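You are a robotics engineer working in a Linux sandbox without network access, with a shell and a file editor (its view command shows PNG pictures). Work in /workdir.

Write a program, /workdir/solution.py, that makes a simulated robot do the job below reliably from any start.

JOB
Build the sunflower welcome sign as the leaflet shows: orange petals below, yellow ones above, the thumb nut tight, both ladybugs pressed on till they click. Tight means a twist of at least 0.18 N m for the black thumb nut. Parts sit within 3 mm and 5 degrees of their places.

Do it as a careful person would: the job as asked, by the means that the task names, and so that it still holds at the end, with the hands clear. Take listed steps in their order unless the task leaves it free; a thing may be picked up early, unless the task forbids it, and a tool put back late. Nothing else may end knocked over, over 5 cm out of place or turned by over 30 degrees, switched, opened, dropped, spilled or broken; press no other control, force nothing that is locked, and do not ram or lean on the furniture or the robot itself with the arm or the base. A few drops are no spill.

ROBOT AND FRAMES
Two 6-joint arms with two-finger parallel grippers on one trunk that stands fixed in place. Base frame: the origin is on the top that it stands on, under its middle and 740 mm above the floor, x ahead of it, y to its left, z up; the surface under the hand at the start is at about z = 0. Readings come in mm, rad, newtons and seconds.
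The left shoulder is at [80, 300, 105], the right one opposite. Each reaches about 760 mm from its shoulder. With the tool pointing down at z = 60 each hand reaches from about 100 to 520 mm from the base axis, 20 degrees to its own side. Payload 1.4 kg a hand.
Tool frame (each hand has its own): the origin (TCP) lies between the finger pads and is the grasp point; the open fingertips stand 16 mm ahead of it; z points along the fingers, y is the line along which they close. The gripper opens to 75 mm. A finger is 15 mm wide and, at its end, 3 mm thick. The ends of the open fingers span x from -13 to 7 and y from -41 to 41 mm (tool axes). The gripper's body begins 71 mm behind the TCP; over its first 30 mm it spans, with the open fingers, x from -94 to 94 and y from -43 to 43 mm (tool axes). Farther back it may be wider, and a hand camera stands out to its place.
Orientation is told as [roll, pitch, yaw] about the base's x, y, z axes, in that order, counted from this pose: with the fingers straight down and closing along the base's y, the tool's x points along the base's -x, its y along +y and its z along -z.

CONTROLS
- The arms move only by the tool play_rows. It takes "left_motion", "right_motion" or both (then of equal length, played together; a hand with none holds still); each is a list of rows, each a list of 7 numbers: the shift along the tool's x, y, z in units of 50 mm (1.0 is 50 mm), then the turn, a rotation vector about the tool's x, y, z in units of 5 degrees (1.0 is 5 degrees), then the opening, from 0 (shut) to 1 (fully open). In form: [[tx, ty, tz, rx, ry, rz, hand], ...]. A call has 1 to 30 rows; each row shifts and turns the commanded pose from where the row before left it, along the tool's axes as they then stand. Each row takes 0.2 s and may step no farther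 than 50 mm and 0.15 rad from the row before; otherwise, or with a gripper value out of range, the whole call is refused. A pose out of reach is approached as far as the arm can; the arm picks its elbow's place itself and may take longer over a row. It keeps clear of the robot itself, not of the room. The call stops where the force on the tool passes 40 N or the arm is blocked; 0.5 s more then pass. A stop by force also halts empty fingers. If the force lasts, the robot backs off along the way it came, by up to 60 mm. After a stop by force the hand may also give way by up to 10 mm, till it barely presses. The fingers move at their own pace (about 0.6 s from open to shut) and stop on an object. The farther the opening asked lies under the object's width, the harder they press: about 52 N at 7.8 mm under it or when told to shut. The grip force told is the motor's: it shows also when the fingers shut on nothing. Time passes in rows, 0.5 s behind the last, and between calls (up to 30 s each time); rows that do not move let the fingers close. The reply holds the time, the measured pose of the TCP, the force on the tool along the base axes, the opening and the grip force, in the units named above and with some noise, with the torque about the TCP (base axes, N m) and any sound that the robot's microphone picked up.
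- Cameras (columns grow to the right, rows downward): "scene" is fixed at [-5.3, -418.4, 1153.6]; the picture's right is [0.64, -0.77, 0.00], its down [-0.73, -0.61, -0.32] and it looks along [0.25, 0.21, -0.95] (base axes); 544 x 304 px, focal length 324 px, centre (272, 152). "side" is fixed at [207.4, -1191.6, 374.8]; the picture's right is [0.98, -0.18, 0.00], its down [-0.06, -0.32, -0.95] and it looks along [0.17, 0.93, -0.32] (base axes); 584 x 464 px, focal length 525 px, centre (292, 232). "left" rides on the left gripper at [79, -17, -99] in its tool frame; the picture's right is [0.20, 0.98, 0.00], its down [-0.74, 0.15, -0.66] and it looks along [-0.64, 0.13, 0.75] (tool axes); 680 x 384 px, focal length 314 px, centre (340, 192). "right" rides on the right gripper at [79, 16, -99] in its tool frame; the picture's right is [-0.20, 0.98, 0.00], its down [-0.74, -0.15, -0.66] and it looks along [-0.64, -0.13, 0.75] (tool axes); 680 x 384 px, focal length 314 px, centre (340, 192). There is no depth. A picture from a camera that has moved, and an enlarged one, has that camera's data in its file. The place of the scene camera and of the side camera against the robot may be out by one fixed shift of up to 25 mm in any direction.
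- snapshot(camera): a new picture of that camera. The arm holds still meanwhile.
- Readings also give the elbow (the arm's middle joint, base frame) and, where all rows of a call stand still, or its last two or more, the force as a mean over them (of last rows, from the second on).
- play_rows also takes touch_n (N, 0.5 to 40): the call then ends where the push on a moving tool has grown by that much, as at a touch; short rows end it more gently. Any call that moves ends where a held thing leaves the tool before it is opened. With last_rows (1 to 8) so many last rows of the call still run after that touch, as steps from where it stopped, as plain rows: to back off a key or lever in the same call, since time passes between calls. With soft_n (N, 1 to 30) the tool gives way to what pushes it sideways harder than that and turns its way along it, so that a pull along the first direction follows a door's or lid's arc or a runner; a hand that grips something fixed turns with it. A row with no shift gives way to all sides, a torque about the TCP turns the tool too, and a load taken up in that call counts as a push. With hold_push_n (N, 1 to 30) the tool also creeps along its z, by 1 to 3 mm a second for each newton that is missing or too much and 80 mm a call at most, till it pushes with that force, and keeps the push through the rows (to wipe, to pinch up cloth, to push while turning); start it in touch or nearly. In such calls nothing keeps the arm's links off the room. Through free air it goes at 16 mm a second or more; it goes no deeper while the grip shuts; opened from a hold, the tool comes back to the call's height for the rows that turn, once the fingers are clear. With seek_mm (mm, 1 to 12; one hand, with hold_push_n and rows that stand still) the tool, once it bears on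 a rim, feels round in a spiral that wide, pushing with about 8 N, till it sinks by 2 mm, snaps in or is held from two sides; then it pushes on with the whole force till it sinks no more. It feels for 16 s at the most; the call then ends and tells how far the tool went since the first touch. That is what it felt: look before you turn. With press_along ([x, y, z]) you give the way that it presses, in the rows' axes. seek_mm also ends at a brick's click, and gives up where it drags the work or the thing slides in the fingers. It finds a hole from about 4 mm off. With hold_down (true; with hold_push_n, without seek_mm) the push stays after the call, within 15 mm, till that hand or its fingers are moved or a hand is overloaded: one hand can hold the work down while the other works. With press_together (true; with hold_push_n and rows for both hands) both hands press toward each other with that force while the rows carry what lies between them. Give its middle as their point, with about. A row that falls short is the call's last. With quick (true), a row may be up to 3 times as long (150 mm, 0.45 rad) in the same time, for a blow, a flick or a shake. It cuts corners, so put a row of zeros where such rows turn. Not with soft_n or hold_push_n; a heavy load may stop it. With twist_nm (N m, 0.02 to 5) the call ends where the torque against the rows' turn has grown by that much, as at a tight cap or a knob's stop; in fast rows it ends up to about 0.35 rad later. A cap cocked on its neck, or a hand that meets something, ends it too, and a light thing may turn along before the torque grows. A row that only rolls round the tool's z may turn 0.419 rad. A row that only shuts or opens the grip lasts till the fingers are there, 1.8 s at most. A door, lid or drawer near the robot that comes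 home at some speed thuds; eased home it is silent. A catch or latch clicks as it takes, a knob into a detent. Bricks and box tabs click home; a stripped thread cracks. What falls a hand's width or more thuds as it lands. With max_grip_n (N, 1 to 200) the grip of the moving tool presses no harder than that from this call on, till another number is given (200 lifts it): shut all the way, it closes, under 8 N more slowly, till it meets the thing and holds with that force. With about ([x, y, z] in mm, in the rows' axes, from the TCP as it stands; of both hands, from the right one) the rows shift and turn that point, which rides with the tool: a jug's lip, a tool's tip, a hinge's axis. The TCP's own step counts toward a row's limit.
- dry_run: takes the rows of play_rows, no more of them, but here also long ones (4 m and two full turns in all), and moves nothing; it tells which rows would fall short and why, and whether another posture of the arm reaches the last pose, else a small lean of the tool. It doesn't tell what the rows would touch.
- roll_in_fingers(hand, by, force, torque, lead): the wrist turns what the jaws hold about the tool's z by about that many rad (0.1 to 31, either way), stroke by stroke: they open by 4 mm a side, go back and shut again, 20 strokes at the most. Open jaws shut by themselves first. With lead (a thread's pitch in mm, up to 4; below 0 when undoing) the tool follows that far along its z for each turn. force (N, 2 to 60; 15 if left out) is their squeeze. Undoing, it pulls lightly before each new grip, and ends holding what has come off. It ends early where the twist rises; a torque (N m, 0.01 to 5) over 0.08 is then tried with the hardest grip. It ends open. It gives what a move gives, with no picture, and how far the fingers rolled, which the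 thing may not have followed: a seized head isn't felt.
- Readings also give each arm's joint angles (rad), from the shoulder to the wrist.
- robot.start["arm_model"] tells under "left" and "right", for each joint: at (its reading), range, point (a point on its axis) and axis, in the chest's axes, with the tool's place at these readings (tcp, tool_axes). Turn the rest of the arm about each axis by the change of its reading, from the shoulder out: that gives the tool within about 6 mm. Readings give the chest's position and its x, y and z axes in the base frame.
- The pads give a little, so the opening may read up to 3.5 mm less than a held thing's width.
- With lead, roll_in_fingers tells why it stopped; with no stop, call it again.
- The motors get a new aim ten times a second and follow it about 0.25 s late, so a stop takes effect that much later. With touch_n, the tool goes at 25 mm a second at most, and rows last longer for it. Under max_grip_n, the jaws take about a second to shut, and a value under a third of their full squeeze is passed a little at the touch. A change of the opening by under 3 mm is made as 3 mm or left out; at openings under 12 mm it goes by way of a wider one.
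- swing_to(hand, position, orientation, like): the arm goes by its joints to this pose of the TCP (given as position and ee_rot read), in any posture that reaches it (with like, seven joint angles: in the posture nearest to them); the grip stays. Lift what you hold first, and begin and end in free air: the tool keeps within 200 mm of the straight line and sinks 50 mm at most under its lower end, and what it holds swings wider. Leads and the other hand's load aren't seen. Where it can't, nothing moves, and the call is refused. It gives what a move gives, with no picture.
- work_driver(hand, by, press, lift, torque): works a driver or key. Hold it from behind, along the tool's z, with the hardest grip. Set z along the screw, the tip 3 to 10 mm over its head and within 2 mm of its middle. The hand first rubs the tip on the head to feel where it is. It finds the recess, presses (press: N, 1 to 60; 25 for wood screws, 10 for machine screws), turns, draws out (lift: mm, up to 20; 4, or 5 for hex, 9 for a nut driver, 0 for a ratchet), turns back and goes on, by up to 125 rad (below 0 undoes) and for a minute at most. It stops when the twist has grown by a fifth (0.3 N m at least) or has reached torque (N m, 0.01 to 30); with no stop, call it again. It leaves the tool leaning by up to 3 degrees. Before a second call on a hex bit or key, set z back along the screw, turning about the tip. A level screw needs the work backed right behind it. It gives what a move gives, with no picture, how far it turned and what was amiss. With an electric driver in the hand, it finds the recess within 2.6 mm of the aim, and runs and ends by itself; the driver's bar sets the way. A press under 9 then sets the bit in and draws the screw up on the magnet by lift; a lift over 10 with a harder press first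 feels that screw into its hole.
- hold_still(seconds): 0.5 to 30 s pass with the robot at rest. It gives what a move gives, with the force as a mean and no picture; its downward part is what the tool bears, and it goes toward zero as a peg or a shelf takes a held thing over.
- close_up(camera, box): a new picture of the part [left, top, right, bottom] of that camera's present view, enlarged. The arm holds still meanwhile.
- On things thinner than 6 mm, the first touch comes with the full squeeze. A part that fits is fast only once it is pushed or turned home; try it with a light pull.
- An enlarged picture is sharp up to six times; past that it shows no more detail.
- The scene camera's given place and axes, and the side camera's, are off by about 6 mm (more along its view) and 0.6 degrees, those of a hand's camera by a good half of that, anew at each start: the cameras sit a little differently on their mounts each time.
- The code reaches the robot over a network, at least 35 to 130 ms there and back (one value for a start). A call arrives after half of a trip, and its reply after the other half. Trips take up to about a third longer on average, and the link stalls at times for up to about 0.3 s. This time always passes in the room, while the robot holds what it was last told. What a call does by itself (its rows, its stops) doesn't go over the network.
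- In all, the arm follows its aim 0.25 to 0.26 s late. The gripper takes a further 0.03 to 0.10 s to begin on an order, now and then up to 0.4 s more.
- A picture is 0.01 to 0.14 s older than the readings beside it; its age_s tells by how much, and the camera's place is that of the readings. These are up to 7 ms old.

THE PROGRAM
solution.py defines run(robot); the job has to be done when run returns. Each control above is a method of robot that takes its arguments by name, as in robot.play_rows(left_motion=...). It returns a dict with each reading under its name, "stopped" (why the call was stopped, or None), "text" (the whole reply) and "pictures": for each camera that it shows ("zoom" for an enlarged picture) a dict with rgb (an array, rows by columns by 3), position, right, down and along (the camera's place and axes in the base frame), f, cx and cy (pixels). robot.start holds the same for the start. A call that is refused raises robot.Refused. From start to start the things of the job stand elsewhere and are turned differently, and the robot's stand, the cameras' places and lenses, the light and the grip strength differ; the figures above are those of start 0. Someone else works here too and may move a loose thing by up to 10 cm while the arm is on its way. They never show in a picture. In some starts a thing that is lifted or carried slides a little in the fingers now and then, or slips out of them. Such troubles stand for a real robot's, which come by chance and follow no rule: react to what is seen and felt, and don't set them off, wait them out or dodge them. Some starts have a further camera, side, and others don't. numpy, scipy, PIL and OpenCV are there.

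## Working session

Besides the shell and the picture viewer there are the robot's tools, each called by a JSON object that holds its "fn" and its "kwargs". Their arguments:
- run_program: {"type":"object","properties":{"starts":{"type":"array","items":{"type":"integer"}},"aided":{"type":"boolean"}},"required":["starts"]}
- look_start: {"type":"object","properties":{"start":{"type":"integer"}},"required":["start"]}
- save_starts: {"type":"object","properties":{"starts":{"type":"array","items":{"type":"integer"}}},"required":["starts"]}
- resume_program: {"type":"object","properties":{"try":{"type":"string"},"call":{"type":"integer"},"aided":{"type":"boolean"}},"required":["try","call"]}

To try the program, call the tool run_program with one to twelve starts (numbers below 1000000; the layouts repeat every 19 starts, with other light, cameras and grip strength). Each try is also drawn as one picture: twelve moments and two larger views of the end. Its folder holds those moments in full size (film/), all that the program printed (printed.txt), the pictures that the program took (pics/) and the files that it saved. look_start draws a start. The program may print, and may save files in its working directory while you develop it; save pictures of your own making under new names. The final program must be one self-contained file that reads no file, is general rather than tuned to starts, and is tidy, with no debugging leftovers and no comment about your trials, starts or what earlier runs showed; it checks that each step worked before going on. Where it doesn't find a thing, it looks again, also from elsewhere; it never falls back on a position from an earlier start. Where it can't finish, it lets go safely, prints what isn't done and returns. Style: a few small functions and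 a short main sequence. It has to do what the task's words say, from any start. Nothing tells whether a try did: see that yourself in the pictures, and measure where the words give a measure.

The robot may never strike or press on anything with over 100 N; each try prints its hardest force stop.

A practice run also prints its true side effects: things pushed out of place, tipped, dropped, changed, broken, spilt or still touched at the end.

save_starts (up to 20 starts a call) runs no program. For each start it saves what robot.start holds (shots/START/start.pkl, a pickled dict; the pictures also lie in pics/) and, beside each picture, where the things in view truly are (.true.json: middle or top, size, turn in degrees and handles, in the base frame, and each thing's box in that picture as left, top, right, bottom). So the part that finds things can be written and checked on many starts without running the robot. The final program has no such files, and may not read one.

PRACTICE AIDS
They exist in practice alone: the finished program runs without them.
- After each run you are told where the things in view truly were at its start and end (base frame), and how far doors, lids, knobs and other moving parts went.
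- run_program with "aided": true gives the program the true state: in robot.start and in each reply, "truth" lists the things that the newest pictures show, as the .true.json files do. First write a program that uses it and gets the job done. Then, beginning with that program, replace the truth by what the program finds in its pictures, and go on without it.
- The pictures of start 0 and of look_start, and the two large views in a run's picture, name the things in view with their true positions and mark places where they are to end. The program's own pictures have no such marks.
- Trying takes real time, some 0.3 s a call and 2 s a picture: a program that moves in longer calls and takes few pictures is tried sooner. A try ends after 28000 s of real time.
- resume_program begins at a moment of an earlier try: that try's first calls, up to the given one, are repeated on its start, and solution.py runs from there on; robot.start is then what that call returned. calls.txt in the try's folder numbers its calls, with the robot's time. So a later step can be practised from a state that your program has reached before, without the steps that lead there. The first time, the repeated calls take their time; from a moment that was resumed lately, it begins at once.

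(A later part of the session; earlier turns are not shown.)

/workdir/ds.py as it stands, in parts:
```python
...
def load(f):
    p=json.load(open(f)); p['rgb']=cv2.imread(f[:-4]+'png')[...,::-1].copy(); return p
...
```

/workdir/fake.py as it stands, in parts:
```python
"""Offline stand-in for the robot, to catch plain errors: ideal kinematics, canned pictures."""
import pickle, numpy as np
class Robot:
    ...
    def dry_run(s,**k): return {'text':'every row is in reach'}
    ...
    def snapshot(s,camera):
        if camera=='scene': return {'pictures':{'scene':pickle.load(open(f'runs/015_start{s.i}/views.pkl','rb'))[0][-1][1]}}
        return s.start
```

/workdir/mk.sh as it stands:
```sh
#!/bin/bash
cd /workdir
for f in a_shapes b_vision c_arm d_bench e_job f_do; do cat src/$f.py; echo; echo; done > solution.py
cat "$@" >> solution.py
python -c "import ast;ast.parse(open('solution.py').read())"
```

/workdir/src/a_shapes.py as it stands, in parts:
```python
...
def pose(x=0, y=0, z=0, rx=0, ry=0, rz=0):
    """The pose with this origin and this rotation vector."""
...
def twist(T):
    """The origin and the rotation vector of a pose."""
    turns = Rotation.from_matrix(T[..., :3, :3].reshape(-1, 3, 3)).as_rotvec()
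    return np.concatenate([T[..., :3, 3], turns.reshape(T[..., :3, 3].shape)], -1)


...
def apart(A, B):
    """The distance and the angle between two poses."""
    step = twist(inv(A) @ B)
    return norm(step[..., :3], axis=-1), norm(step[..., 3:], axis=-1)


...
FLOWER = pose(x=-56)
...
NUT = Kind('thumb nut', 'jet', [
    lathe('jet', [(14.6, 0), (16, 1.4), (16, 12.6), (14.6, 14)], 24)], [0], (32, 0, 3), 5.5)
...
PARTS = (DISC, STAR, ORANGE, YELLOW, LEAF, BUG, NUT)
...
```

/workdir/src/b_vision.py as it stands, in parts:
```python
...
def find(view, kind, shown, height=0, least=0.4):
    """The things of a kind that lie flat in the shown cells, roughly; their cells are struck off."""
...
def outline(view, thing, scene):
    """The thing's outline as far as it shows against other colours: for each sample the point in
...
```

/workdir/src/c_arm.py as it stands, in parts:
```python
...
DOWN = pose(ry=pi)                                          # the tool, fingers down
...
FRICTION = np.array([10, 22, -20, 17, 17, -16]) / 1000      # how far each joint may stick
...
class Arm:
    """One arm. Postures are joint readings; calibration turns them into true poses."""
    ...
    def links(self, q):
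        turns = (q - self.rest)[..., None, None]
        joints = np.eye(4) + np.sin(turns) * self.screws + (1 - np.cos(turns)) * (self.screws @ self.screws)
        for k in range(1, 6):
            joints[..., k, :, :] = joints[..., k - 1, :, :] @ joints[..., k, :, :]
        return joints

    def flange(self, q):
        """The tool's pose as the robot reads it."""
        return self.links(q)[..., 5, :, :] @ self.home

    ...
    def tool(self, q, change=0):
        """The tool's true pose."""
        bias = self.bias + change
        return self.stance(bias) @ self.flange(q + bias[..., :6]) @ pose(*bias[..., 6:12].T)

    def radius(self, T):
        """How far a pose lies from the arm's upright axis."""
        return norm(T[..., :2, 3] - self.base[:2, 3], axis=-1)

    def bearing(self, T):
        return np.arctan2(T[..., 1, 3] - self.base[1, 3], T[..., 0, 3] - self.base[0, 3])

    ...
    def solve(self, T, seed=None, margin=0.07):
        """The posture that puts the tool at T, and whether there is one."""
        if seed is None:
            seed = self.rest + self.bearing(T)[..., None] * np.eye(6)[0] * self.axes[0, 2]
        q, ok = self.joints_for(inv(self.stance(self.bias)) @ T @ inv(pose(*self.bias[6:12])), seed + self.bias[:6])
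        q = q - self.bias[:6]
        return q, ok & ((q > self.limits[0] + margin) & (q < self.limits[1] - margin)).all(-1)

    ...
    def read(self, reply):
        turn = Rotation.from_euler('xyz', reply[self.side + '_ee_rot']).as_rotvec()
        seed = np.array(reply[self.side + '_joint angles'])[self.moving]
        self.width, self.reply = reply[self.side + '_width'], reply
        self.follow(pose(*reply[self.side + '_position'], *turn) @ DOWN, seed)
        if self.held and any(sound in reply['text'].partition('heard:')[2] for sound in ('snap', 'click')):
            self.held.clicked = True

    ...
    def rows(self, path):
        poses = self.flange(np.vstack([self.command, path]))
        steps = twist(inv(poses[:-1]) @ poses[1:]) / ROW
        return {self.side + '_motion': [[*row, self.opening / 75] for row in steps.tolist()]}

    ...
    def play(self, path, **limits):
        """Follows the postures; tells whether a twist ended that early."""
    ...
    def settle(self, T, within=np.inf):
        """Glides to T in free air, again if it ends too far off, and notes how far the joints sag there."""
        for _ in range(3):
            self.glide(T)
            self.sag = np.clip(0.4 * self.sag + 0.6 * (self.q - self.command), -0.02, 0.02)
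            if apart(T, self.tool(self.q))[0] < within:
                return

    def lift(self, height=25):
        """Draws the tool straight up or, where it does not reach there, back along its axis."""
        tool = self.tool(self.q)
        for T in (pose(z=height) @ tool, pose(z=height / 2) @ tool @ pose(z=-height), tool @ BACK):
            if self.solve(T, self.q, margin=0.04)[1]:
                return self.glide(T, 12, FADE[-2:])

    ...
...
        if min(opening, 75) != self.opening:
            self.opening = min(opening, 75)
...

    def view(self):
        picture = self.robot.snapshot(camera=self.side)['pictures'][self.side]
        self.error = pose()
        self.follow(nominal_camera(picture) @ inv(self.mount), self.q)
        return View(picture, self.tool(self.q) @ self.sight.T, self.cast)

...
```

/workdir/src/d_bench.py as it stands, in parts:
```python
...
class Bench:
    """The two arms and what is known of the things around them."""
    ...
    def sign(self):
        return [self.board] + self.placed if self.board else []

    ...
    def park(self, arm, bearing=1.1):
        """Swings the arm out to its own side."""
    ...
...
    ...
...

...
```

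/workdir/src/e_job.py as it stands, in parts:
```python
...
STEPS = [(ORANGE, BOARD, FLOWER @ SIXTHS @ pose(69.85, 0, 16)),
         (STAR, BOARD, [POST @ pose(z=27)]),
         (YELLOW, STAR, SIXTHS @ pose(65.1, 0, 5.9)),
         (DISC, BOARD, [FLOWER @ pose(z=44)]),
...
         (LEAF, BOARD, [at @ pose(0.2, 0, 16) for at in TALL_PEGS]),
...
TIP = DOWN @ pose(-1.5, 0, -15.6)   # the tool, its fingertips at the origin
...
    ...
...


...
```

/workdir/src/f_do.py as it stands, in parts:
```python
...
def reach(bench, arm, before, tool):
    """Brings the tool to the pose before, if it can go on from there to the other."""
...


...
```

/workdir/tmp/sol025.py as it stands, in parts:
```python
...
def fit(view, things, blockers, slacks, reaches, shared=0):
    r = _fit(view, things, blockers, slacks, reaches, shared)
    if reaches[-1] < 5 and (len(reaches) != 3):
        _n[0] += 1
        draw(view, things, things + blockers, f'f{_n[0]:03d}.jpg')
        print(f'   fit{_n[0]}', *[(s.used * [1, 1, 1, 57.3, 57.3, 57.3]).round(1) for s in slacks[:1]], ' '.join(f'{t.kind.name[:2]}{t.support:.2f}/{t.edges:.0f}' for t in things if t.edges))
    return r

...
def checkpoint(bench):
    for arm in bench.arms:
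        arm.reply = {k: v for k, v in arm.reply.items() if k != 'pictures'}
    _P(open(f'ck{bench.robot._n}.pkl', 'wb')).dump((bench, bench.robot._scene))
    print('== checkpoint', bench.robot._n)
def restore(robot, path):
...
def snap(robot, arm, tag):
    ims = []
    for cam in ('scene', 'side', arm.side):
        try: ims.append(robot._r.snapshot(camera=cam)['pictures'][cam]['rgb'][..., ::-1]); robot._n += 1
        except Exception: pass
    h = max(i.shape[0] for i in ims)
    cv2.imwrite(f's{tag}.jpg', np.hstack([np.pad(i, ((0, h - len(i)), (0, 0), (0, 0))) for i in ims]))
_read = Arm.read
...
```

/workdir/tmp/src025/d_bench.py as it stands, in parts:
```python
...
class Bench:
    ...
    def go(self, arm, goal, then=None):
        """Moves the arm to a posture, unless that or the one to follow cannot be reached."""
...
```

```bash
            self.opening = min(opening, 75)
            self.play(np.array([self.command] * 3))
''','''    def set_opening(self, opening, **limits):
        if min(opening, 75) != self.opening:
            self.opening = min(opening, 75)
            self.play(np.array([self.command] * 3), **limits)
''')
s=s.replace("fit(view, [gripper], [], [Slack(","fit([view], [gripper], [], [Slack(")
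s=s.replace("def spheres(self, q, opening):","def spheres(self, q, opening, load=True):").replace("        if self.held:\n            underside","        if load and self.held:\n            underside")
s=s.replace("def room(self, q, opening, things):","def room(self, q, opening, things, load=True):").replace("centres, radii = self.spheres(q, opening)","centres, radii = self.spheres(q, opening, load)")
open(p,'w').write(s)
E
cat > src/d_bench.py <<'E'
# ---------------------------------------------------------------- what is on the table

SEATED = (0.3, 0.3, 0.15, 0.003, 0.003, 0.015)      # spreads: a part on its pegs,
DOUBTFUL = (3, 3, 3, 0.08, 0.08, 0.1)               # a part that may have missed them,
HELD = (3, 1, 1.5, 0.02, 0.05, 0.05)                # a part in the fingers,
RESTING = (0.4, 0.4, 0.03, 2e-4, 2e-4, 0.002)       # the board since the last picture,
CALIBRATED = (1, 1, 1, 0.003, 0.003, 0.003)         # a hand against its calibration,
BIAS = np.array([0.025] * 6 + [1] * 3 + [0.005] * 3 + [0.015] * 2)     # an arm that is not calibrated yet
SPOTS = CELLS[5::10, 5::10].reshape(-1, 3)
TABLE = Thing(None, pose())


class Bench:
    """The two arms and what is known of the things around them."""

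    def __init__(self, robot):
        self.robot = robot
        self.arms = [Arm(robot, 'right'), Arm(robot, 'left')]
        self.fixed = [Thing(TRUNK, pose())]
        self.board, self.board_lost = None, True
        self.placed, self.loose = [], []            # the parts on their pegs, and those flat on the table
        self.strays, self.lost = [], None           # a part that is neither, and one that has to be sought
        self.glimpses = []                          # colours on the table that no flat part explains
        self.extent = np.array([arm.base[:2, 3] for arm in self.arms])
        self.unseen = np.ones(len(SPOTS))           # how much each spot is worth a look
        self.doubt = np.diag(np.r_[BIAS, BIAS, 0, 0, 0] ** 2)   # of both biases and the board's x, y and turn
        self.scene_error, self.dice, self.setbacks = pose(), np.random.default_rng(0), 0

    def sign(self):
        return [self.board] + self.placed if self.board else []

    def things(self):
        return self.fixed + self.sign() + self.loose + self.strays

    def on_table(self, points):
        """Whether the points lie among the arms' bases and all that has been seen on the table."""
        sides = ConvexHull(self.extent).equations
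        return (points[:, :2] @ sides[:, :2].T + sides[:, 2] < 0).all(1)

    def route(self, arm, goal):
        """A free path to the posture, no higher than it has to be; None if there is none."""
        ends, tall = np.array([arm.command, goal]), self.things() + [Thing(CLUTTER, pose())]
        least, tools, paths = min(arm.room(ends, arm.width, self.things()).min(), 15), arm.tool(ends), []
        for rise in (0, 20, 40, 65, 95, 130):
            above, ok = arm.solve(pose(z=rise) @ tools, ends)
            up, over = np.where(ok[:, None], above, ends - np.outer(rise / arm.radius(tools), np.eye(6)[1]))
            legs = [arm.line(arm.command, up), arm.line(up, over), arm.line(over, goal)]
            if len(legs[1]) == 1 or arm.room(np.linspace(up, over, 4 * len(legs[1])), arm.width, tall).min() > 18:
                room = arm.room(np.vstack(legs), arm.width, self.things()).min()
                paths.append((room, np.vstack([np.vstack([leg, leg[-1:]]) for leg in legs] if rise else legs[1])))
                if room > least - 3:
                    break
        room, path = max(paths, key=lambda choice: choice[0], default=(-np.inf, None))
        return path if room > min(least - 3, 3) else None

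    def go(self, arm, goal, then=None):
        """Moves the arm to a posture, unless that or the one to follow cannot be reached."""
        for other in self.arms:
            if other is not arm:
                self.park(other)
        path = self.route(arm, goal - arm.sag)
        if path is None or not arm.allowed(path if then is None else np.vstack([path, then])):
            return False
        arm.play(np.vstack([path, path[-1:]]))
        return True

    def park(self, arm, bearing=1.1):
        """Swings the arm out to its own side."""
        goal = arm.solve(arm.base @ pose(rz=np.sign(arm.base[1, 3]) * bearing) @ pose(270, 0, 135) @ DOWN)[0]
        if np.abs(arm.command - goal).max() > 0.1:
            path = self.route(arm, goal)
            if path is None:
                raise Setback(f'the {arm.side} arm has no free way')
            arm.play(path)

    def overlook(self, arms, points, worth=1):
        """Moves one of the arms to a fresh place from which it sees many of the points; gives that arm."""
        choices = []
        for arm in arms:
            gain = (arm.sees(arm.lookouts, points) * worth).sum(1) * arm.fresh
            gain *= 1 - 0.1 * np.abs(arm.lookouts - arm.q).max(1)
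            choices += [(gain[k], arm, k) for k in np.argsort(-gain)[:60]]
        for _, arm, k in sorted(choices, key=lambda choice: -choice[0]):
            q, arm.fresh[k] = arm.lookouts[k], 0.2
            if arm.room(q, arm.width, self.things()) > 25 and self.go(arm, q):
                arm.fresh = np.minimum(arm.fresh, 0.2 + norm((arm.lookouts - q) * [0.4, 1, 1, 1, 2, 0.6], axis=1))
                return arm
        raise Setback('there is no place to look from')

    def look(self, arm):
        """Takes a picture, corrects the poses of the hand and of all things that it shows, and gives it."""
        view, gripper = arm.view(), arm.gripper()
        view.blockers = [gripper] + self.fixed + [other.body() for other in self.arms if other is not arm]
        held = [arm.held] if arm.held else []
        known, effect = self.sign() + self.strays + held, self.effect(arm)
        before, shared = [thing.T for thing in known], effect @ self.doubt @ effect.T
        slacks = [Slack(gripper.T, CALIBRATED, [view, gripper] + held), slack_of(self.board, RESTING, self.placed)]
        slacks += [slack_of(thing, spread, thing.riders) for things, spread in (
            (self.placed, SEATED), (self.strays, DOUBTFUL), (held, HELD)) for thing in things]
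        fit([view], known, [], slacks, (45, 30, 20, 12, 6) if shared.max() > 40 else (12, 6), shared)
        shown = view.open_cells(known)
        found = find_parts(view, shown, known, self.loose)
        slacks += [slack_of(thing, FLAT) for thing in found]
        left = fit([view], known + found, [], slacks, (8, 4, 2, 2), shared)
        if self.board.edges < 100 or self.board.support > 0.5:
            self.learn(effect, shared + block_diag(*[slack.covariance for slack in slacks[:2]]),
                       np.r_[slacks[0].used, slacks[1].used], left[:12, :12])
        else:
            for thing, T in zip(self.sign(), before):
                thing.T = T
        arm.error = gripper.T @ inv(arm.tool(arm.q))
        if held:
            arm.grip = inv(gripper.T) @ arm.held.T
        self.remember(found, shown)
        if self.board.edges > 300 and self.board.support < 0.4:
            self.board_lost = True
            raise Setback('the board is not where it was')
        return view

    def effect(self, arm):
        """How the slacks of the hand and the board follow from the values that are in doubt."""
        effect, first = np.zeros((12, 31)), 14 * self.arms.index(arm)
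        effect[:6, first:first + 14] = twist(inv(arm.tool(arm.q)) @ arm.tool(arm.q, 1e-4 * np.eye(14))).T / 1e-4
        effect[[6, 7, 11], [28, 29, 30]] = 1
        return effect

    def learn(self, effect, expected, used, left):
        """Carries what a picture told about the two slacks over to the arms' calibration."""
        self.unsettle(RESTING[0], RESTING[5])
        gain = self.doubt @ effect.T @ inv(expected)
        self.doubt += np.diag(np.r_[BIAS, BIAS, 0, 0, 0] / 60) ** 2 - gain @ (expected - left) @ gain.T
        for arm, change in zip(self.arms, (gain @ used)[:28].reshape(2, 14)):
            arm.bias += change

    def unsettle(self, shift, turn):
        """Notes that the board may have moved by about so much."""
        self.doubt[28:, 28:] += np.diag([shift, shift, turn]) ** 2

    def remember(self, found, shown):
        """Replaces the loose things in the shown cells by those found there."""
        sure = [thing for thing in found if thing.support > 0.55]
        self.glimpses += [thing for thing in found if thing not in sure]
        self.loose = sure + [thing for thing in self.loose if share_shown(thing, shown) < 0.8
                             and all(apart(thing.T, other.T)[0] > 22 for other in sure)]
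        self.extent = np.vstack([self.extent] + [thing.T[:2, 3] for thing in sure + self.sign()[:1] + self.fixed])
        self.unseen[cv2.erode(shown.view(np.uint8), np.ones((15, 15)))[5::10, 5::10].ravel() > 0] = 0

    def survey(self, bearing):
        """Maps the table with the scene camera, the arms swung out to that bearing."""
        for arm in self.arms:
            self.park(arm, bearing)
        picture = sharp_scene(self.robot)
        view = View(picture, self.scene_error @ nominal_camera(picture), table_colour(picture['rgb']))
        view.blockers = [arm.body() for arm in self.arms]
        if self.board_lost:
            self.find_board(view)
        aim = Slack(self.board.T, (20, 20, 20, 0.01, 0.01, 0.03), [view])
        fit([view], self.sign(), self.strays, [aim], (24, 12, 6, 3, 2))
        if self.board.support < 0.5:
            self.board_lost = True
            raise Setback('the board is not where it was')
        self.scene_error, leaflet = view.T @ inv(nominal_camera(picture)), find_leaflet(view)
        if leaflet is not None:
            self.fixed[1:] = [Thing(LEAFLET, leaflet)]
        known = self.fixed + self.sign() + self.strays
        shown = view.open_cells(known)
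        found = find_parts(view, shown, known, self.loose)
        fit([view], found, known, [slack_of(thing, FLAT) for thing in found] or [aim], (2, 2))
        self.remember(found, shown)

    def find_board(self, view):
        """Finds the board wherever it lies, either way round, and moves the sign there."""
        rough = find(view, BOARD, view.open_cells([]), least=0.25)
        if not rough:
            raise Setback('the board is not in sight')
        turns = rough[0].T @ pose(rz=[0, pi])
        if self.placed:
            turns = turns[[apart(turns, self.board.T)[1].argmin()]]
        board = best_fit([view], BOARD, turns, [], (20, 20, 15, 0.01, 0.01, 0.1), (30, 15, 8, 4, 2))
        self.board, (x, y, *_, turn) = self.board or board, twist(board.T)
        motion = pose(x, y, rz=turn) @ inv(self.board.T)
        for thing in self.sign():
            thing.T = motion @ thing.T
        self.doubt = block_diag(self.doubt[:28, :28], np.diag([18, 18, 0.03]) ** 2)

    def calibrate(self, arm, views):
        """Measures the board from several places, and with it the errors of the arm's readings."""
        marks = np.vstack([BOARD.solids[0].corners[::8]] + [solid.centre for solid in BOARD.solids[1:]])
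        for _ in range(3 * views):
            self.overlook([arm], carry(self.board.T, marks))
            with suppress(Setback):
                self.look(arm)
            views -= self.board.support > 0.5
            if not views:
                return
        raise Setback(f'the {arm.side} camera does not get the board measured')

    def take_bearings(self):
        """Finds the board afresh; the first time, it also calibrates the arms and maps all the table."""
        fresh = [arm for arm in self.arms if not arm.calibrated]
        for arm in fresh:
            for bearing in (1.1, 0.6, 1.5):
                if not arm.find_fingers():
                    self.park(arm, bearing)
                else:
                    break
        self.survey(1.1 + 0.4 * (self.setbacks % 3 == 2))
        for arm in fresh or self.arms[:1]:
            self.calibrate(arm, 1 if arm.calibrated else 4)
            arm.calibrated = True
        self.board_lost = False
        if fresh:
            self.survey(0.1)

    def hunt(self, part):
        """Looks from three places for a part that lies anyhow, about where it was last known to be."""
        marks = np.column_stack(grid([-60, 0, 60], [-60, 0, 60], [20])) + np.r_[part.T[:2, 3], 0]
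        self.strays = []
        views = [self.look(self.overlook(self.arms, marks)) for _ in range(3)]
        guess = find_stray(views, part, self.things(), self.dice)
        if guess.support > 0.55 and guess.edges > 60:
            part.T, part.support = guess.T, guess.support
            self.strays = [part]

    def search(self, kind):
        """Looks for a part of the kind: with the scene camera, then with the hands' cameras,
        and last wherever it may lie on top of something."""
        def found():
            return any(thing.kind is kind for thing in self.loose + self.strays)

        self.loose, self.strays, self.glimpses = [thing for thing in self.loose if thing.kind is not kind], [], []
        for bearing in (0.1, 1.1, 1.9):
            if not found():
                self.survey(bearing)
        for _ in range(6):
            if not found():
                worth = (self.unseen + 0.02) * self.on_table(SPOTS)
                arm = self.overlook(self.arms, SPOTS, worth * (clearance(SPOTS + [0, 0, 4], self.things(), 20) > 5))
                self.unseen[arm.sees(arm.q, SPOTS)] *= 0.3
                self.look(arm)
        hints = sorted((thing for thing in self.glimpses if thing.kind is kind), key=lambda thing: -thing.support)
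        for part in hints[:2] + [Thing(kind, self.board.T @ pose(x, 0, 100)) for x in (-80, 80)]:
            if not found():
                self.hunt(part)
        if not found():
            raise Setback(f'no {kind.name} is in sight')
E
cat > src/e_job.py <<'E'
# ---------------------------------------------------------------- choosing a way

# The leaflet's steps: the parts, what carries them, and their places on that.
STEPS = [(ORANGE, BOARD, FLOWER @ SIXTHS @ pose(69.85, 0, 16)),
         (STAR, BOARD, [POST @ pose(z=27)]),
         (YELLOW, STAR, SIXTHS @ pose(65.1, 0, 5.9)),
         (DISC, BOARD, [FLOWER @ pose(z=44)]),
         (NUT, BOARD, [FLOWER @ pose(z=72.5)]),
         (LEAF, BOARD, [at @ pose(0.2, 0, 16) for at in TALL_PEGS]),
         (BUG, BOARD, [pose(*at[:2, 3], 27.5) for at in TALL_PEGS])]
Take = namedtuple('Take', 'cost arm part grip opening')
TIP = DOWN @ pose(-1.5, 0, -15.6)   # the tool, its fingertips at the origin
SPARE = 11                          # how much wider than a part the fingers open
CHEAP = 3.5                         # no detour over the table costs less


class Place(namedtuple('Place', 'carrier offset')):
    """A part's pose on something that carries it."""

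    @property
    def T(self):
        return self.carrier.T @ self.offset


def open_places(bench, kind, carried_by, offsets):
    """The places of a step that are still empty, in all the turns that the part allows."""
    carrier = next(thing for thing in bench.sign() if thing.kind is carried_by)
    taken = [thing.T for thing in bench.placed if thing.kind is kind]
    turns = symmetries(kind)[::6 if len(kind.turns) == 1 else 1]
    return [Place(carrier, offset @ turn) for offset in offsets for turn in turns
            if all(apart(carrier.T @ offset, T)[0] > 20 for T in taken)]


def grasp(kind, heading, tilt, along=0, up=0, lean=0):
    """The tool's pose, in a part's frame, with its fingertips at the sides of the part."""
    _, x, z = kind.grip
    middle = pose(x + along, 0, z + up + 4.5 * np.abs(np.sin(tilt)), rz=heading)
    return middle @ pose(x=4 * np.sin(tilt), rx=lean) @ pose(ry=-tilt) @ TIP


def grasps(kind):
    """The grasps that hold a part squarely."""
    headings = [0, pi] if kind in BLADES else np.arange(12) * pi / 6
    return grasp(kind, *grid(headings, [-0.4, -0.28, -0.15, 0, 0.2, 0.4, 0.55, 0.68]))


def rough_grasps(kind, opening, dice):
    """Many grasps that are good enough to fetch a part from far or from an awkward place, and their flaws."""
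    heading, tilt, along, up, lean = dice.uniform((-1, -0.45, -1, 0, -1), (1, 0.95, 1, 1, 1), (6000, 5)).T
    if kind in BLADES:
        askew, along = heading * (opening - kind.grip[0] - 6) / 30, along * 18
        heading = askew + pi * (np.arange(len(heading)) % 2)
    else:
        askew, along, heading = 0, along * 2, heading * pi
    lean = lean * 5 / opening * (1 + (tilt > 0.8) / 2)
    flaw = 3 * np.abs(askew) + np.abs(along) / 10 + up + 6 * np.abs(lean)
    return grasp(kind, heading, tilt, along, 5 * up, lean), flaw


def rate(bench, arm, tools, opening, rise=None):
    """What it costs to bring the tool to each pose, along its axis or from so high above;
    inf where that cannot be done. After setbacks the costs are jumbled, so that other ways get tried."""
    cost = np.full(tools.shape[:-2], np.inf)
    fine = (arm.radius(tools) < 720) & (arm.radius(tools @ pose(z=-150)) < 590)
    ends = [pose(z=4) @ tools[fine], tools[fine] @ BACK if rise is None else pose(z=rise) @ tools[fine]]
    q, ok = arm.solve(np.array(ends))
    ok &= q[..., 2] > arm.limits[0, 2] + (0.28 if rise else 0)
    for refused in arm.refused:
        ok &= np.abs(q[0] - refused)[:, :5].max(1) > 0.1
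    fine[fine] = ok = ok.all(0) & (np.abs(q[0] - q[1]).max(1) < 0.8)
    if fine.any():
        q, tools = q[:, ok], tools[fine]
        room = arm.room(np.linspace(*q, 3), opening, bench.things(), load=False).min(0)
        margin = np.minimum(q - arm.limits[0], arm.limits[1] - q).min((0, 2))
        radius = arm.radius(tools @ pose(z=-100))
        cost[fine] = np.where(room < 2.5, np.inf, 8 * (1 + tools[:, 2, 2]) + 0.3 * (5.5 - room).clip(0)
                              + 5 * (0.3 - margin).clip(0) + 8 * (0.85 - q[0, :, 2]).clip(0)
                              + (200 - radius).clip(0) / 20 + radius / 1000)
    return cost + bench.dice.uniform(0, max(bench.setbacks - 1, 0), cost.shape)


def seat_costs(bench, arm, kind, places, grips):
    """What it costs to seat a part in each of the places, held in each of the grips."""
    goals = np.array([place.T for place in places])
    return 2 * rate(bench, arm, goals[:, None] @ grips, kind.grip[0] + 6, kind.entry + 16)


def table_costs(bench, arm, kind, spots):
    """What it costs to take or leave a part at each of the spots, in each of its grasps."""
    return rate(bench, arm, spots[:, None] @ grasps(kind), kind.grip[0] + SPARE)


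def free_of(things, kind, poses):
    """How far a part at each of the poses would stay from the things, up to 20 mm."""
    return clearance(carry(poses, footprint(kind) + [0, 0, 4]), things, 20).min(-1)


def free_spots(bench, kind):
    """Many free poses for a part on the table."""
    x, y, turn = bench.dice.uniform((100, -700, -pi), (560, 400, pi), (4000, 3)).T
    poses = pose(x, y, rz=turn)
    poses = poses[bench.on_table(poses[:, :3, 3])]
    return poses[free_of(bench.things(), kind, poses) > 14]


def some_of(spots):
    """Those of the spots that lie between the arms, and a few of the others."""
    central = np.argsort(np.abs(spots[:, 1, 3]))[:70]
    return spots[np.union1d(central, np.arange(len(spots))[:50])]


def onward(tables, rest):
    """What it costs to bring a part on from each spot, from its table costs and the arms' rest."""
    return 2 + np.min([(tables[arm] + rest[arm]).min(1) for arm in tables], 0)


def prospects(bench, kind, places, detours):
    """For each arm and each grasp, the rest of the cost of seating a part so held."""
    rest = {arm: seat_costs(bench, arm, kind, places, grasps(kind)).min(0) for arm in bench.arms}
    if detours:
        spots = some_of(free_spots(bench, kind))
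        tables = {arm: table_costs(bench, arm, kind, spots) for arm in bench.arms}
        for _ in range(detours):
            further = onward(tables, rest)[:, None]
            rest = {arm: np.minimum(rest[arm], (tables[arm] + further).min(0, initial=np.inf)) for arm in rest}
    return rest


def best_take(bench, parts, grips, opening, rest):
    takes = [(rate(bench, arm, part.T @ grips, opening) + rest[arm], arm, part) for arm in bench.arms for part in parts]
    costs, arm, part = min(takes, key=lambda take: take[0].min())
    return Take(costs.min(), arm, part, grips[costs.argmin()], opening)


def choose_take(bench, kind, places):
    """The best way to pick up a part of the kind, a stray one first; None if there is none."""
    parts, width = bench.strays or [part for part in bench.loose if part.kind is kind], kind.grip[0]
    if not parts:
        return None
    for detours, enough in ((0, CHEAP), (2, np.inf)):
        take = best_take(bench, parts, grasps(kind), width + SPARE, prospects(bench, kind, places, detours))
        if take.cost < enough:
            return take
    for opening in (width + SPARE, min(width + 29, 74)):
        grips, flaw = rough_grasps(kind, opening, bench.dice)
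        take = best_take(bench, parts, grips, opening, dict.fromkeys(bench.arms, flaw))
        if take.cost < np.inf:
            return take


def choose_place(bench, arm, places):
    """Where the held part is to go: one of the places, or a spot on the table from which it gets there."""
    kind, grip = arm.held.kind, inv(arm.grip)
    costs = seat_costs(bench, arm, kind, places, grip[None])[:, 0] if places else np.zeros(0)
    if arm.held.support < 0.55:
        costs += np.inf
    if costs.min(initial=np.inf) < CHEAP - 1:
        return places[costs.argmin()]
    spots = free_spots(bench, kind)
    for drop in (0, 8, 16):
        fit_for = rate(bench, arm, pose(z=drop) @ spots @ grip, arm.width + SPARE) < np.inf
        if fit_for.any():
            spots = some_of(spots[fit_for])
            detour = rate(bench, arm, pose(z=drop) @ spots @ grip, arm.width + SPARE)
            if places:
                tables = {other: table_costs(bench, other, kind, spots) for other in bench.arms}
                detour += np.minimum(onward(tables, prospects(bench, kind, places, 1)), 20 + arm.radius(spots) / 50)
            places = places + [Place(TABLE, pose(z=drop) @ spot) for spot in spots]
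            costs = np.r_[costs, detour]
            break
    if costs.min(initial=np.inf) == np.inf:
        raise Setback(f'there is no place for the {kind.name}')
    return places[costs.argmin()]
E
cat > src/f_do.py <<'E'
# ---------------------------------------------------------------- handling the parts

def reach(bench, arm, before, tool):
    """Brings the tool to the pose before, if it can go on from there to the other."""
    if apart(before, arm.tool(arm.q))[0] > 100:
        arm.error = pose()
    (first, second), ok = arm.solve(np.array([before, tool]), margin=0.04)
    if not ok.all():
        raise Setback('the pose is out of reach')
    if not bench.go(arm, first, second):
        arm.refused.append(second)
        raise Setback('the robot is in its own way')


def approach(bench, take):
    """Brings the hand before the part; gives the part as it is seen from there."""
    arm, kind, before = take.arm, take.part.kind, take.part.T
    tool = before @ take.grip
    arm.set_opening(take.opening)
    reach(bench, arm, tool @ BACK, pose(z=4) @ tool)
    arm.settle(tool @ BACK)
    bench.look(arm)
    if take.part in bench.loose:
        bench.loose.remove(take.part)
    for part in bench.strays or bench.loose:
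        shift, turn = apart(before, part.T @ symmetries(kind))
        if part.kind is kind and part.support > 0.5 and shift.min() < 15 and turn.min() < 0.2:
            part.T = part.T @ symmetries(kind)[turn.argmin()]
            return part
    bench.lost = take.part if bench.strays else None
    raise Setback(f'the {kind.name} is not where it was')


def pick(bench, take):
    """Takes a part and lifts it."""
    arm, part = take.arm, approach(bench, take)
    tool = part.T @ take.grip
    if arm.room(arm.straight(pose(z=4) @ tool, 10), take.opening, bench.things()).min() < 0:
        raise Setback(f'something lies in the way to the {part.kind.name}')
    arm.settle(pose(z=4) @ tool, within=4)
    arm.settle(tool, within=3)
    arm.grip = inv(arm.tool(arm.q)) @ part.T
    arm.grip[1, 3] = inv(take.grip)[1, 3]
    arm.set_opening(0, max_grip_n=200)
    if not part.kind.grip[0] - 6 < arm.width < take.opening - 5:
        bench.lost = part if bench.strays else None
        raise Setback(f'the fingers did not get the {part.kind.name}')
    (bench.strays or bench.loose).remove(part)
    arm.held, part.clicked = part, False
    arm.lift()


def let_go(arm):
    """Opens the fingers a little and draws them off."""
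    arm.held = None
    arm.set_opening(arm.width + 9)
    arm.glide(arm.tool(arm.q) @ BACK, 8, FADE[-3:])


def look_at_load(bench, arm):
    """Measures the part in the fingers, also if it has turned or slid there; tells whether it shows."""
    part, grip = arm.held, arm.grip
    view = bench.look(arm)
    if part.support < 0.7:
        tool = arm.tool(arm.q)
        slide, pitch, turn = grid([-10, 0, 10], [-0.25, 0, 0.25], np.linspace(-0.7, 0.7, 5) if part.kind in BLADES else [0])
        trials = [part.T, *(tool @ pose(ry=pitch) @ grip @ pose(x=slide, rz=turn))]
        guess = best_fit([view], part.kind, trials, bench.things(), 2 * np.array(HELD), (16, 8, 4, 2))
        part.support = guess.support
        arm.grip = inv(tool) @ guess.T if guess.support > 0.55 else grip
        part.T = tool @ arm.grip
    return part.support > 0.55


def put_down(bench, arm, goal):
    """Lays the held part on the table."""
    part = arm.held
    reach(bench, arm, goal @ inv(arm.grip) @ BACK, pose(z=4) @ goal @ inv(arm.grip))
    arm.settle(goal @ inv(arm.grip) @ BACK)
    look_at_load(bench, arm)
    if free_of(bench.things(), part.kind, goal) < 4:
        raise Setback('something lies where the part was to go')
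    arm.glide(pose(z=-1) @ goal @ inv(arm.grip))
    part.T = pose(z=-goal[2, 3]) @ goal
    bench.loose.append(part)
    let_go(arm)


def line_up(bench, arm, place):
    """Brings the held part right above its pegs."""
    part, entry = arm.held, arm.held.kind.entry
    for attempt, height in enumerate([entry + 15] + [entry + 4] * 3):
        arm.settle(place.T @ pose(z=height) @ inv(arm.grip))
        if not look_at_load(bench, arm):
            raise Setback(f'the {part.kind.name} does not show in the fingers')
        if bench.board.support < 0.5:
            bench.board_lost = True
            raise Setback('the board does not show')
        x, y, _, rx, ry, _ = twist(inv(place.T) @ part.T)
        if attempt and np.hypot(x, y) < 1.2 and np.hypot(rx, ry) < 0.02:
            return


def lower(arm, goal):
    """Lowers the held part over its pegs, circling if it meets their tips; tells whether it is down."""
    part, entry = arm.held, arm.held.kind.entry
    phase = np.arange(12) * 1.15
    circles = pose(*((1.5 + phase / 5) * [np.cos(phase), np.sin(phase)]), rz=0.02 * np.sin(phase * 1.7))

    def stuck(level):
        return (inv(goal) @ part.T)[2, 3] > max(level, 0) + 3.5

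    for level in sorted({max(entry - depth, -2) for depth in (6.5, 17, 50)}, reverse=True):
        arm.glide(goal @ pose(z=level) @ inv(arm.grip), 2.5, FADE[-4:])
        if stuck(level):
            tools = goal @ pose(z=level - 1) @ np.r_[circles, [pose()]] @ inv(arm.grip)
            arm.shake_along(arm.solve(tools, arm.q)[0], FADE[-2:])
            if stuck(level):
                return False
    return True


def click_on(arm, goal):
    """Presses the held ladybug onto its peg; tells whether it clicked."""
    arm.glide(goal @ pose(z=1) @ inv(arm.grip), 2.5, FADE[-4:])
    for force, more in ((14, {'seek_mm': 3}), (20, {})):
        if not arm.held.clicked:
            arm.press(force, **more)
    return arm.held.clicked


def misfit(part, place):
    """About how far the rim of a part lies from where it should."""
    step = twist(inv(place.T) @ part.T)
    return norm(step[:3]) + part.kind.solids[0].radius * norm(step[3:5] if len(part.kind.turns) == 1 else step[3:])


def admit(bench, places):
    """Counts the stray part to the sign if it sits in one of the places; tells whether it does."""
    for part in bench.strays:
        place = min(places, key=partial(misfit, part))
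        if part.support > 0.55 and misfit(part, place) < 5.5 and (part.clicked or part.kind is not BUG):
            part.T, bench.strays = place.T, []
            bench.placed.append(part)
            place.carrier.riders.append(part)
            return True
    return False


def seat(bench, arm, place):
    """Puts the held part over its pegs, and checks that it sits there."""
    part = arm.held
    reach(bench, arm, place.T @ pose(z=part.kind.entry + 18) @ inv(arm.grip), place.T @ inv(arm.grip))
    for _ in range(2):
        line_up(bench, arm, place)
        if (click_on if part.kind is BUG else lower)(arm, place.T):
            break
        bench.unsettle(2, 0.01)
    else:
        raise Setback(f'the {part.kind.name} does not go down')
    part.T, bench.strays, bench.lost = place.T, [part], part
    let_go(arm)
    bench.look(arm)
    if not admit(bench, [place]):
        raise Setback(f'the {part.kind.name} may not sit right')
    bench.lost = None


def add_part(bench, step, count):
    """Makes the next move towards so many parts of a step on the sign; tells whether they are there."""
    kind, places = step[0], open_places(bench, *step)
    holder = next((arm for arm in bench.arms if arm.held), None)
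    if holder:
        look_at_load(bench, holder)
        place = choose_place(bench, holder, places)
        if place.carrier is TABLE:
            put_down(bench, holder, place.T)
        else:
            seat(bench, holder, place)
    elif not admit(bench, places):
        take = choose_take(bench, kind, places)
        pick(bench, take) if take else bench.search(kind)
    return sum(part.kind is kind for part in bench.placed) >= count


def recover(bench):
    """Frees the hands from the work, and finds again whatever is in doubt."""
    for arm in bench.arms:
        if arm.held and (arm.width < arm.held.kind.grip[0] - 8 or arm.held.clicked and arm.held.kind is BUG):
            bench.lost, arm.held = arm.held, None
        if not arm.held and not arm.opening:
            arm.set_opening(max(arm.width + 9, 15))
        if bench.setbacks and arm.room(arm.q, arm.width, bench.things()) < 8:
            arm.lift(30)
    if bench.board_lost:
        bench.take_bearings()
    if bench.lost:
        bench.hunt(bench.lost)
        bench.lost = None


def persist(bench, task, patience=24):
    """Works at a task till it tells that it is done, or the patience ends; tells which."""
    bench.setbacks = 0
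    for _ in range(patience):
        try:
            recover(bench)
            if task(bench):
                return True
        except (Setback, bench.robot.Refused) as setback:
            print('Trying again:', setback)
            bench.setbacks += 1
    return False
E
```

```text
(no output)
```

```bash
cd /workdir; python - <<'E'
p='src/f_do.py'; s=open(p).read()
s=s.replace("if not part.kind.grip[0] - 6 < arm.width < take.opening - 5:","if not 0.65 * part.kind.grip[0] < arm.width < take.opening - 5:")
s=s.replace("arm.width < arm.held.kind.grip[0] - 8 or","arm.width < 10 or")
open(p,'w').write(s)
E
cat > src/dbg.py <<'E'


# ---- development only
import time, pickle, builtins
np.set_printoptions(precision=2, suppress=True, linewidth=200)
_n = [0]; _B = [None]; CAP = [2600]
_log = open('log.txt', 'w')
def print(*a):
    builtins.print(*a, file=_log, flush=True)
def now(): return max(a.reply['time'] for a in _B[0].arms) if _B[0] else 0
def draw(view, things, scene, name):
    im = view.rgb[..., ::-1].astype(np.uint8).copy()
    for t in things:
        o = outline(view, t, scene + view.blockers)
        for p in o[1]: cv2.circle(im, tuple(int(x) for x in p + .5), 0, (255, 255, 0) if t.support > .55 else (255, 0, 255), -1)
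    cv2.imwrite(name, im[::-1, ::-1])
def tw(T): return (twist(T) * [1, 1, 1, 57.3, 57.3, 57.3]).round(1)
def xyt(T): return np.r_[T[:3, 3], 57.3 * np.arccos(np.clip(T[2, 2], -1, 1)), 57.3 * np.arctan2(T[1, 0], T[0, 0])].round()
_fit = fit
def fit(views, things, known, slacks, reaches, shared=0):
    r = _fit(views, things, known, slacks, reaches, shared)
    if tuple(reaches[-2:]) == (2, 2) or tuple(reaches[-2:]) == (3, 2):
        _n[0] += 1
        draw(views[0], things, things + known, f'f{_n[0]:03d}.jpg')
        print(f'   fit{_n[0]}', *[(s.used * [1, 1, 1, 57.3, 57.3, 57.3]).round(1) for s in slacks[:2]], ' '.join(f'{t.kind.name[:2]}{t.support:.2f}/{t.edges:.0f}' for t in things if t.edges))
    return r
def wrap(owner, name, before=None, after=None):
    get, put = (owner.__getitem__, owner.__setitem__) if isinstance(owner, dict) else (partial(getattr, owner), partial(setattr, owner))
    f = get(name)
    def g(*a, **k):
        if before: before(*a, **k)
        r = f(*a, **k)
        if after: after(r, *a, **k)
        return r
    put(name, g)
G = globals()
wrap(G, 'pick', lambda b, t: print(f'{t.part.kind.name} {t.arm.side} cost {t.cost:.1f}', xyt(t.part.T), 'r', int(t.arm.radius(t.part.T)), 'grip', xyt(t.grip @ inv(TIP)), 'open', t.opening, 't', now()),
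     lambda r, b, t: print('    width', t.arm.width, 'grip', xyt(inv(t.arm.grip) @ inv(TIP))))
wrap(G, 'seat', lambda b, a, p: print('  seat', xyt(p.T), 'grip', xyt(inv(a.grip) @ inv(TIP)), round(a.held.support, 2), 't', now()))
wrap(G, 'put_down', lambda b, a, T: print('  ferry', xyt(T), 'grip', xyt(inv(a.grip) @ inv(TIP)), round(a.held.support, 2), 't', now()))
wrap(G, 'line_up', None, lambda r, b, a, p: print('    lined', tw(inv(p.T) @ a.held.T), round(a.held.support, 2), (a.sag * 1000).round()))
wrap(G, 'lower', None, lambda r, a, T: print('    down', r, tw(inv(T) @ a.held.T), a.reply[a.side + '_force']))
wrap(G, 'click_on', None, lambda r, a, T: print('    click', r, tw(inv(T) @ a.held.T), a.reply[a.side + '_force']))
wrap(G, 'admit', lambda b, P: [print('    sits', round(min(misfit(p, q) for q in P), 1), tw(inv(min(P, key=partial(misfit, p)).T) @ p.T), round(p.support, 2), int(p.edges)) for p in b.strays])
wrap(Arm, 'press', None, lambda r, a, f, **k: print('    PRESS', f, k, a.held.clicked, now()))
wrap(Bench, 'search', lambda b, k: print('  SEARCH', k.name, now()))
wrap(Bench, 'take_bearings', None, lambda r, b: print('  BEARINGS', [sum(t.kind is k for t in b.loose) for k in PARTS], xyt(b.board.T), [(a.bias[12:] * 1000).round() for a in b.arms], now()))
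def _stray(r, views, part, known, dice):
    _n[0] += 1
    print(f'  HUNT{_n[0]}', part.kind.name, xyt(part.T), '->', xyt(r.T), round(r.support, 2), int(r.edges), now())
    for k, v in enumerate(views): draw(v, [r], [r] + known, f'f{_n[0]:03d}_{k}.jpg')
    _P(open(f'hunt{_n[0]}.pkl', 'wb')).dump(([(v.rgb.astype(np.uint8), v.T, v.f, v.middle, v.blockers) for v in views], part, known))
wrap(G, 'find_stray', None, _stray)
_shake = Arm.shake_along
def _shake_along(self, path, fade):
    if len(path) == 13 and len(fade) == 2 and self.held: print('    CIRCLE', self.held.T[2, 3].round(1))
    _shake(self, path, fade)
Arm.shake_along = _shake_along
wrap(Arm, 'settle', None, lambda r, a, T, within=np.inf: within < 99 and apart(T, a.tool(a.q))[0] > within and print('    UNSETTLED', (a.tool(a.q) - T)[:3, 3]))

class TimeUp(Exception): pass
class Counted:
    def __init__(self, robot, n=0): self._r, self._n = robot, n
    def __getattr__(self, name):
        value = getattr(self._r, name)
        if name in ('start', 'Refused'): return value
        def call(**kw):
            self._n += 1
            r = value(**kw)
            if name == 'dry_run' and 'short' in r['text'] and not QUIET: print('    DRY', r['text'][:200])
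            return r
        return call
QUIET = False
class _P(pickle.Pickler):
    def persistent_id(self, o):
        if isinstance(o, Counted): return 'ROBOT'
        if isinstance(o, type) and globals().get(o.__name__) is o: return o.__name__
        if isinstance(o, Kind) or o is TABLE:
            for k, v in globals().items():
                if v is o: return k
def checkpoint(bench):
    for arm in bench.arms:
        arm.reply = {k: v for k, v in arm.reply.items() if k != 'pictures'}
    sights = [arm.sight for arm in bench.arms]
    for v in sights: v.rgb = v.linear = v.unlike = None
    _P(open(f'ck{bench.robot._n}.pkl', 'wb')).dump((bench, bench.robot._scene))
    print('== checkpoint', bench.robot._n)
def _before_recover(bench):
    checkpoint(bench)
    if now() > CAP[0]: raise TimeUp()
wrap(G, 'recover', _before_recover)
def unpickle(path, counted=None):
    class U(pickle.Unpickler):
        def persistent_load(self, pid): return counted if pid == 'ROBOT' else globals()[pid]
    return U(open(path, 'rb')).load()
def restore(robot, path):
    counted = Counted(robot, int(path.split('ck')[-1][:-4]))
    bench, counted._scene = unpickle(path, counted)
    robot.start.setdefault('pictures', {})['scene'] = counted._scene
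    _B[0] = bench
    return bench
def begin(robot):
    if RESUME: return restore(robot, RESUME)
    counted = Counted(robot); counted._scene = robot.start['pictures']['scene']
    _B[0] = Bench(counted)
    return _B[0]

def snap(robot, arm, tag):
    ims = []
    for cam in ('scene', 'side', arm.side):
        try: ims.append(robot.snapshot(camera=cam)['pictures'][cam]['rgb'][..., ::-1])
        except Exception: pass
    h = max(i.shape[0] for i in ims)
    cv2.imwrite(f's{tag}.jpg', np.hstack([np.pad(i, ((0, h - len(i)), (0, 0), (0, 0))) for i in ims]))
def _after_read(r, self, reply):
    text = reply.get('text', '')
    if 'heard' in text: print('    HEARD', text.partition('heard')[2][:40].split('\n')[0], reply['time'])
    if (reply.get('stopped') and 'sank' not in reply['stopped']) or 'out of reach' in text:
        print('    STOP', reply['time'], reply['stopped'], 'tool', xyt(self.tool(self.q) @ inv(TIP)), 'q', self.q.round(2), 'F', reply[self.side + '_force'], text[text.find('out of reach'):][:200].replace('\n', ' | '))
        if 'force' in str(reply['stopped']) or 'blocked' in str(reply['stopped']): snap(self.robot, self, int(reply['time']))
wrap(Arm, 'read', None, _after_read)
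def do_step(bench, step):
    for count in range(1 + sum(p.kind is step[0] for p in bench.placed), len(step[2]) + 1):
        if not persist(bench, partial(add_part, step=step, count=count)):
            print('GAVE UP', step[0].name)
            return False
    return True
E
cat > src/e_x3.py <<'E'
RESUME = None
def circle(bench, arm, z=69):
    axis = bench.board.T @ FLOWER @ pose(z=z)
    q, ok = arm.solve(pose(*axis[:3, 3], rz=arm.bearing(axis) + np.arange(2.1, -2.1, -0.1)) @ TIP, margin=0.1)
    runs = np.split(np.arange(len(ok)), np.flatnonzero(np.diff(ok)) + 1)
    return q[max(runs, key=lambda run: ok[run].sum())]

def helped(arm, path):
    return path + np.abs(FRICTION) * np.clip(np.gradient(path, axis=0) / 0.002, -1, 1) * 0.9 - arm.sag

def nut_test(bench, mode):
    arm = bench.arms[0]
    nut = next(p for p in bench.placed if p.kind is NUT)
    arm.set_opening(58)
    q = circle(bench, arm)
    print('circle', len(q), q[0], q[-1])
    reach(bench, arm, arm.tool(q[0]) @ pose(z=-30), arm.tool(q[0]))
    def grip(force):
        arm.settle(arm.tool(circle(bench, arm, 73)[0]))
        b0 = bench.board.T
        bench.unsettle(3, 0.02)
        bench.placed.remove(nut); bench.strays = [nut]
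        try: bench.look(arm)
        finally: bench.placed.append(nut); bench.strays = []
        print('   board moved', tw(inv(b0) @ bench.board.T)[[0, 1, 5]], 'nut', tw(inv(bench.board.T @ FLOWER @ pose(z=66)) @ nut.T)[:5], round(nut.support, 2))
        nut.T = bench.board.T @ FLOWER @ pose(z=np.clip(nut.T[2, 3], 66, 73))
        q = circle(bench, arm)
        arm.settle(arm.tool(q[0]))
        arm.set_opening(0, max_grip_n=force)
        return q
    def back():
        arm.set_opening(58)
        q = circle(bench, arm, 73)
        k = np.abs(q[:, 5] - arm.q[5]).argmin()
        if k: arm.play(q[:k + 1][::-1] - arm.sag)
    def rep(tag):
        r = arm.reply
        print('  ', tag, r['time'], 'tip', (inv(bench.board.T @ FLOWER) @ arm.tool(arm.q) @ inv(TIP))[:3, 3], 'J6', arm.q[5].round(3), 'lag', ((arm.command - arm.q) * 1000).round(), 'F', r['right_force'], 'T', r['right_ft_torque'], 'w', r['right_width'], r['right_grasp_force'])
    total = 0
    for n in range(15):
        q = grip(15 if mode < 2 else 200); rep('gripped'); j = arm.q[5]
        stopped = arm.play(helped(arm, q)[1:] if mode != 1 else q[1:] - arm.sag, twist_nm=0.15)
        total += abs(arm.q[5] - j); rep(f'stroke {n} {total:.1f} {stopped}')
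        back()
        if stopped and total > 25: break
    checkpoint(bench)
    for n in range(2):
        q = grip(200); rep('gripped')
        fine = np.array([np.interp(np.arange(0, 12, 0.3), np.arange(len(q)), col) for col in q.T]).T
        if n == 0:
            stopped = arm.play(helped(arm, fine)[1:], twist_nm=0.3); rep(f'slow {stopped}')
        else:
            path = helped(arm, fine)
            for k in range(1, 20):
                arm.play(path[[k, k]]); rep(f'step {k}')
                if abs(arm.reply['right_ft_torque'][2]) > (0.6 if mode else 1.0): break
        back()
    grip(200); arm.set_opening(58); arm.lift(30)
    nut.T = bench.board.T @ FLOWER @ pose(z=66)

def sweep(bench):
    global QUIET
    QUIET = True; out = []; rng = np.random.default_rng(1)
    for arm in bench.arms:
        s = -np.sign(arm.base[1, 3]); n = 0
        bench.go(arm, arm.solve(arm.base @ pose(rz=s * 0.6) @ pose(300, 0, 150) @ DOWN)[0])
        while n < 170:
            r, z, tilt, roll, lean = rng.uniform((180, 0, -0.45, -1.9, -0.5), (620, 130, 0.7, 1.9, 0.5))
            q, ok = arm.solve(arm.base @ pose(r, 0, z, lean, -tilt) @ pose(rz=roll) @ TIP)
            if not ok: continue
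            n += 1
            path = np.array([q] * 16); path[:, 0] = s * np.r_[0.6, np.arange(1.0, 1.9, 0.06)]
            text = bench.robot.dry_run(**arm.rows(path))['text']
            out.append((arm.side, path, text, arm.links(path), arm.flange(path), arm.pivots))
        bench.park(arm)
    pickle.dump(out, open('sweep.pkl', 'wb')); QUIET = False

def run(robot):
    bench = begin(robot); CAP[0] = 1150
    persist(bench, lambda b: True)
    mode = int(bench.board.T[0, 3] + 0.5) // 4 % 3
    key = min(KEYS, key=lambda k: np.hypot(*(bench.board.T[:2, 3] - k[:2])))
    mode = key[2]
    if key[3]: sweep(bench)
    try:
        for k in (1, 3, 4):
            do_step(bench, STEPS[k])
        try: nut_test(bench, mode)
        except (Setback, StopIteration) as e: print('NUT TEST', repr(e))
        for k in (5, 6):
            do_step(bench, STEPS[k])
    except TimeUp: print('TIME UP')
    checkpoint(bench)
    for arm in bench.arms: bench.park(arm)
    print(time.process_time(), [(a.bias[12:] * 1000).round() for a in bench.arms])
E
python - <<'E'
import json
K=[]
for i,m,s in ((10,0,0),(16,0,0),(0,1,0),(18,2,0),(8,2,0),(4,0,1)):
    t=json.load(open(f'shots/{i}/pics/000_scene.true.json'))['things'][0]; K.append((*t['centre'][:2],m,s))
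print(K); open('src/e_x3.py','a').write(f'KEYS = {K}\n')
E
cat fake.py; ./mk.sh src/dbg.py src/e_x3.py
```

```text
[(330.0, -320.0, 0, 0), (319.0, -328.0, 0, 0), (312.0, -262.0, 1, 0), (344.0, -303.0, 2, 0), (298.0, -326.0, 2, 0), (313.0, -313.0, 0, 1)]
"""Offline stand-in for the robot, to catch plain errors: ideal kinematics, canned pictures."""
import pickle, numpy as np
class Robot:
    class Refused(Exception): pass
    def __init__(s,i):
        s.start=pickle.load(open(f'shots/{i}/start.pkl','rb')); s.i=i
    def swing_to(s,**k): return s.start
    def dry_run(s,**k): return {'text':'every row is in reach'}
    def play_rows(s,**k): return s.start
    def snapshot(s,camera):
        if camera=='scene': return {'pictures':{'scene':pickle.load(open(f'runs/015_start{s.i}/views.pkl','rb'))[0][-1][1]}}
        return s.start
```

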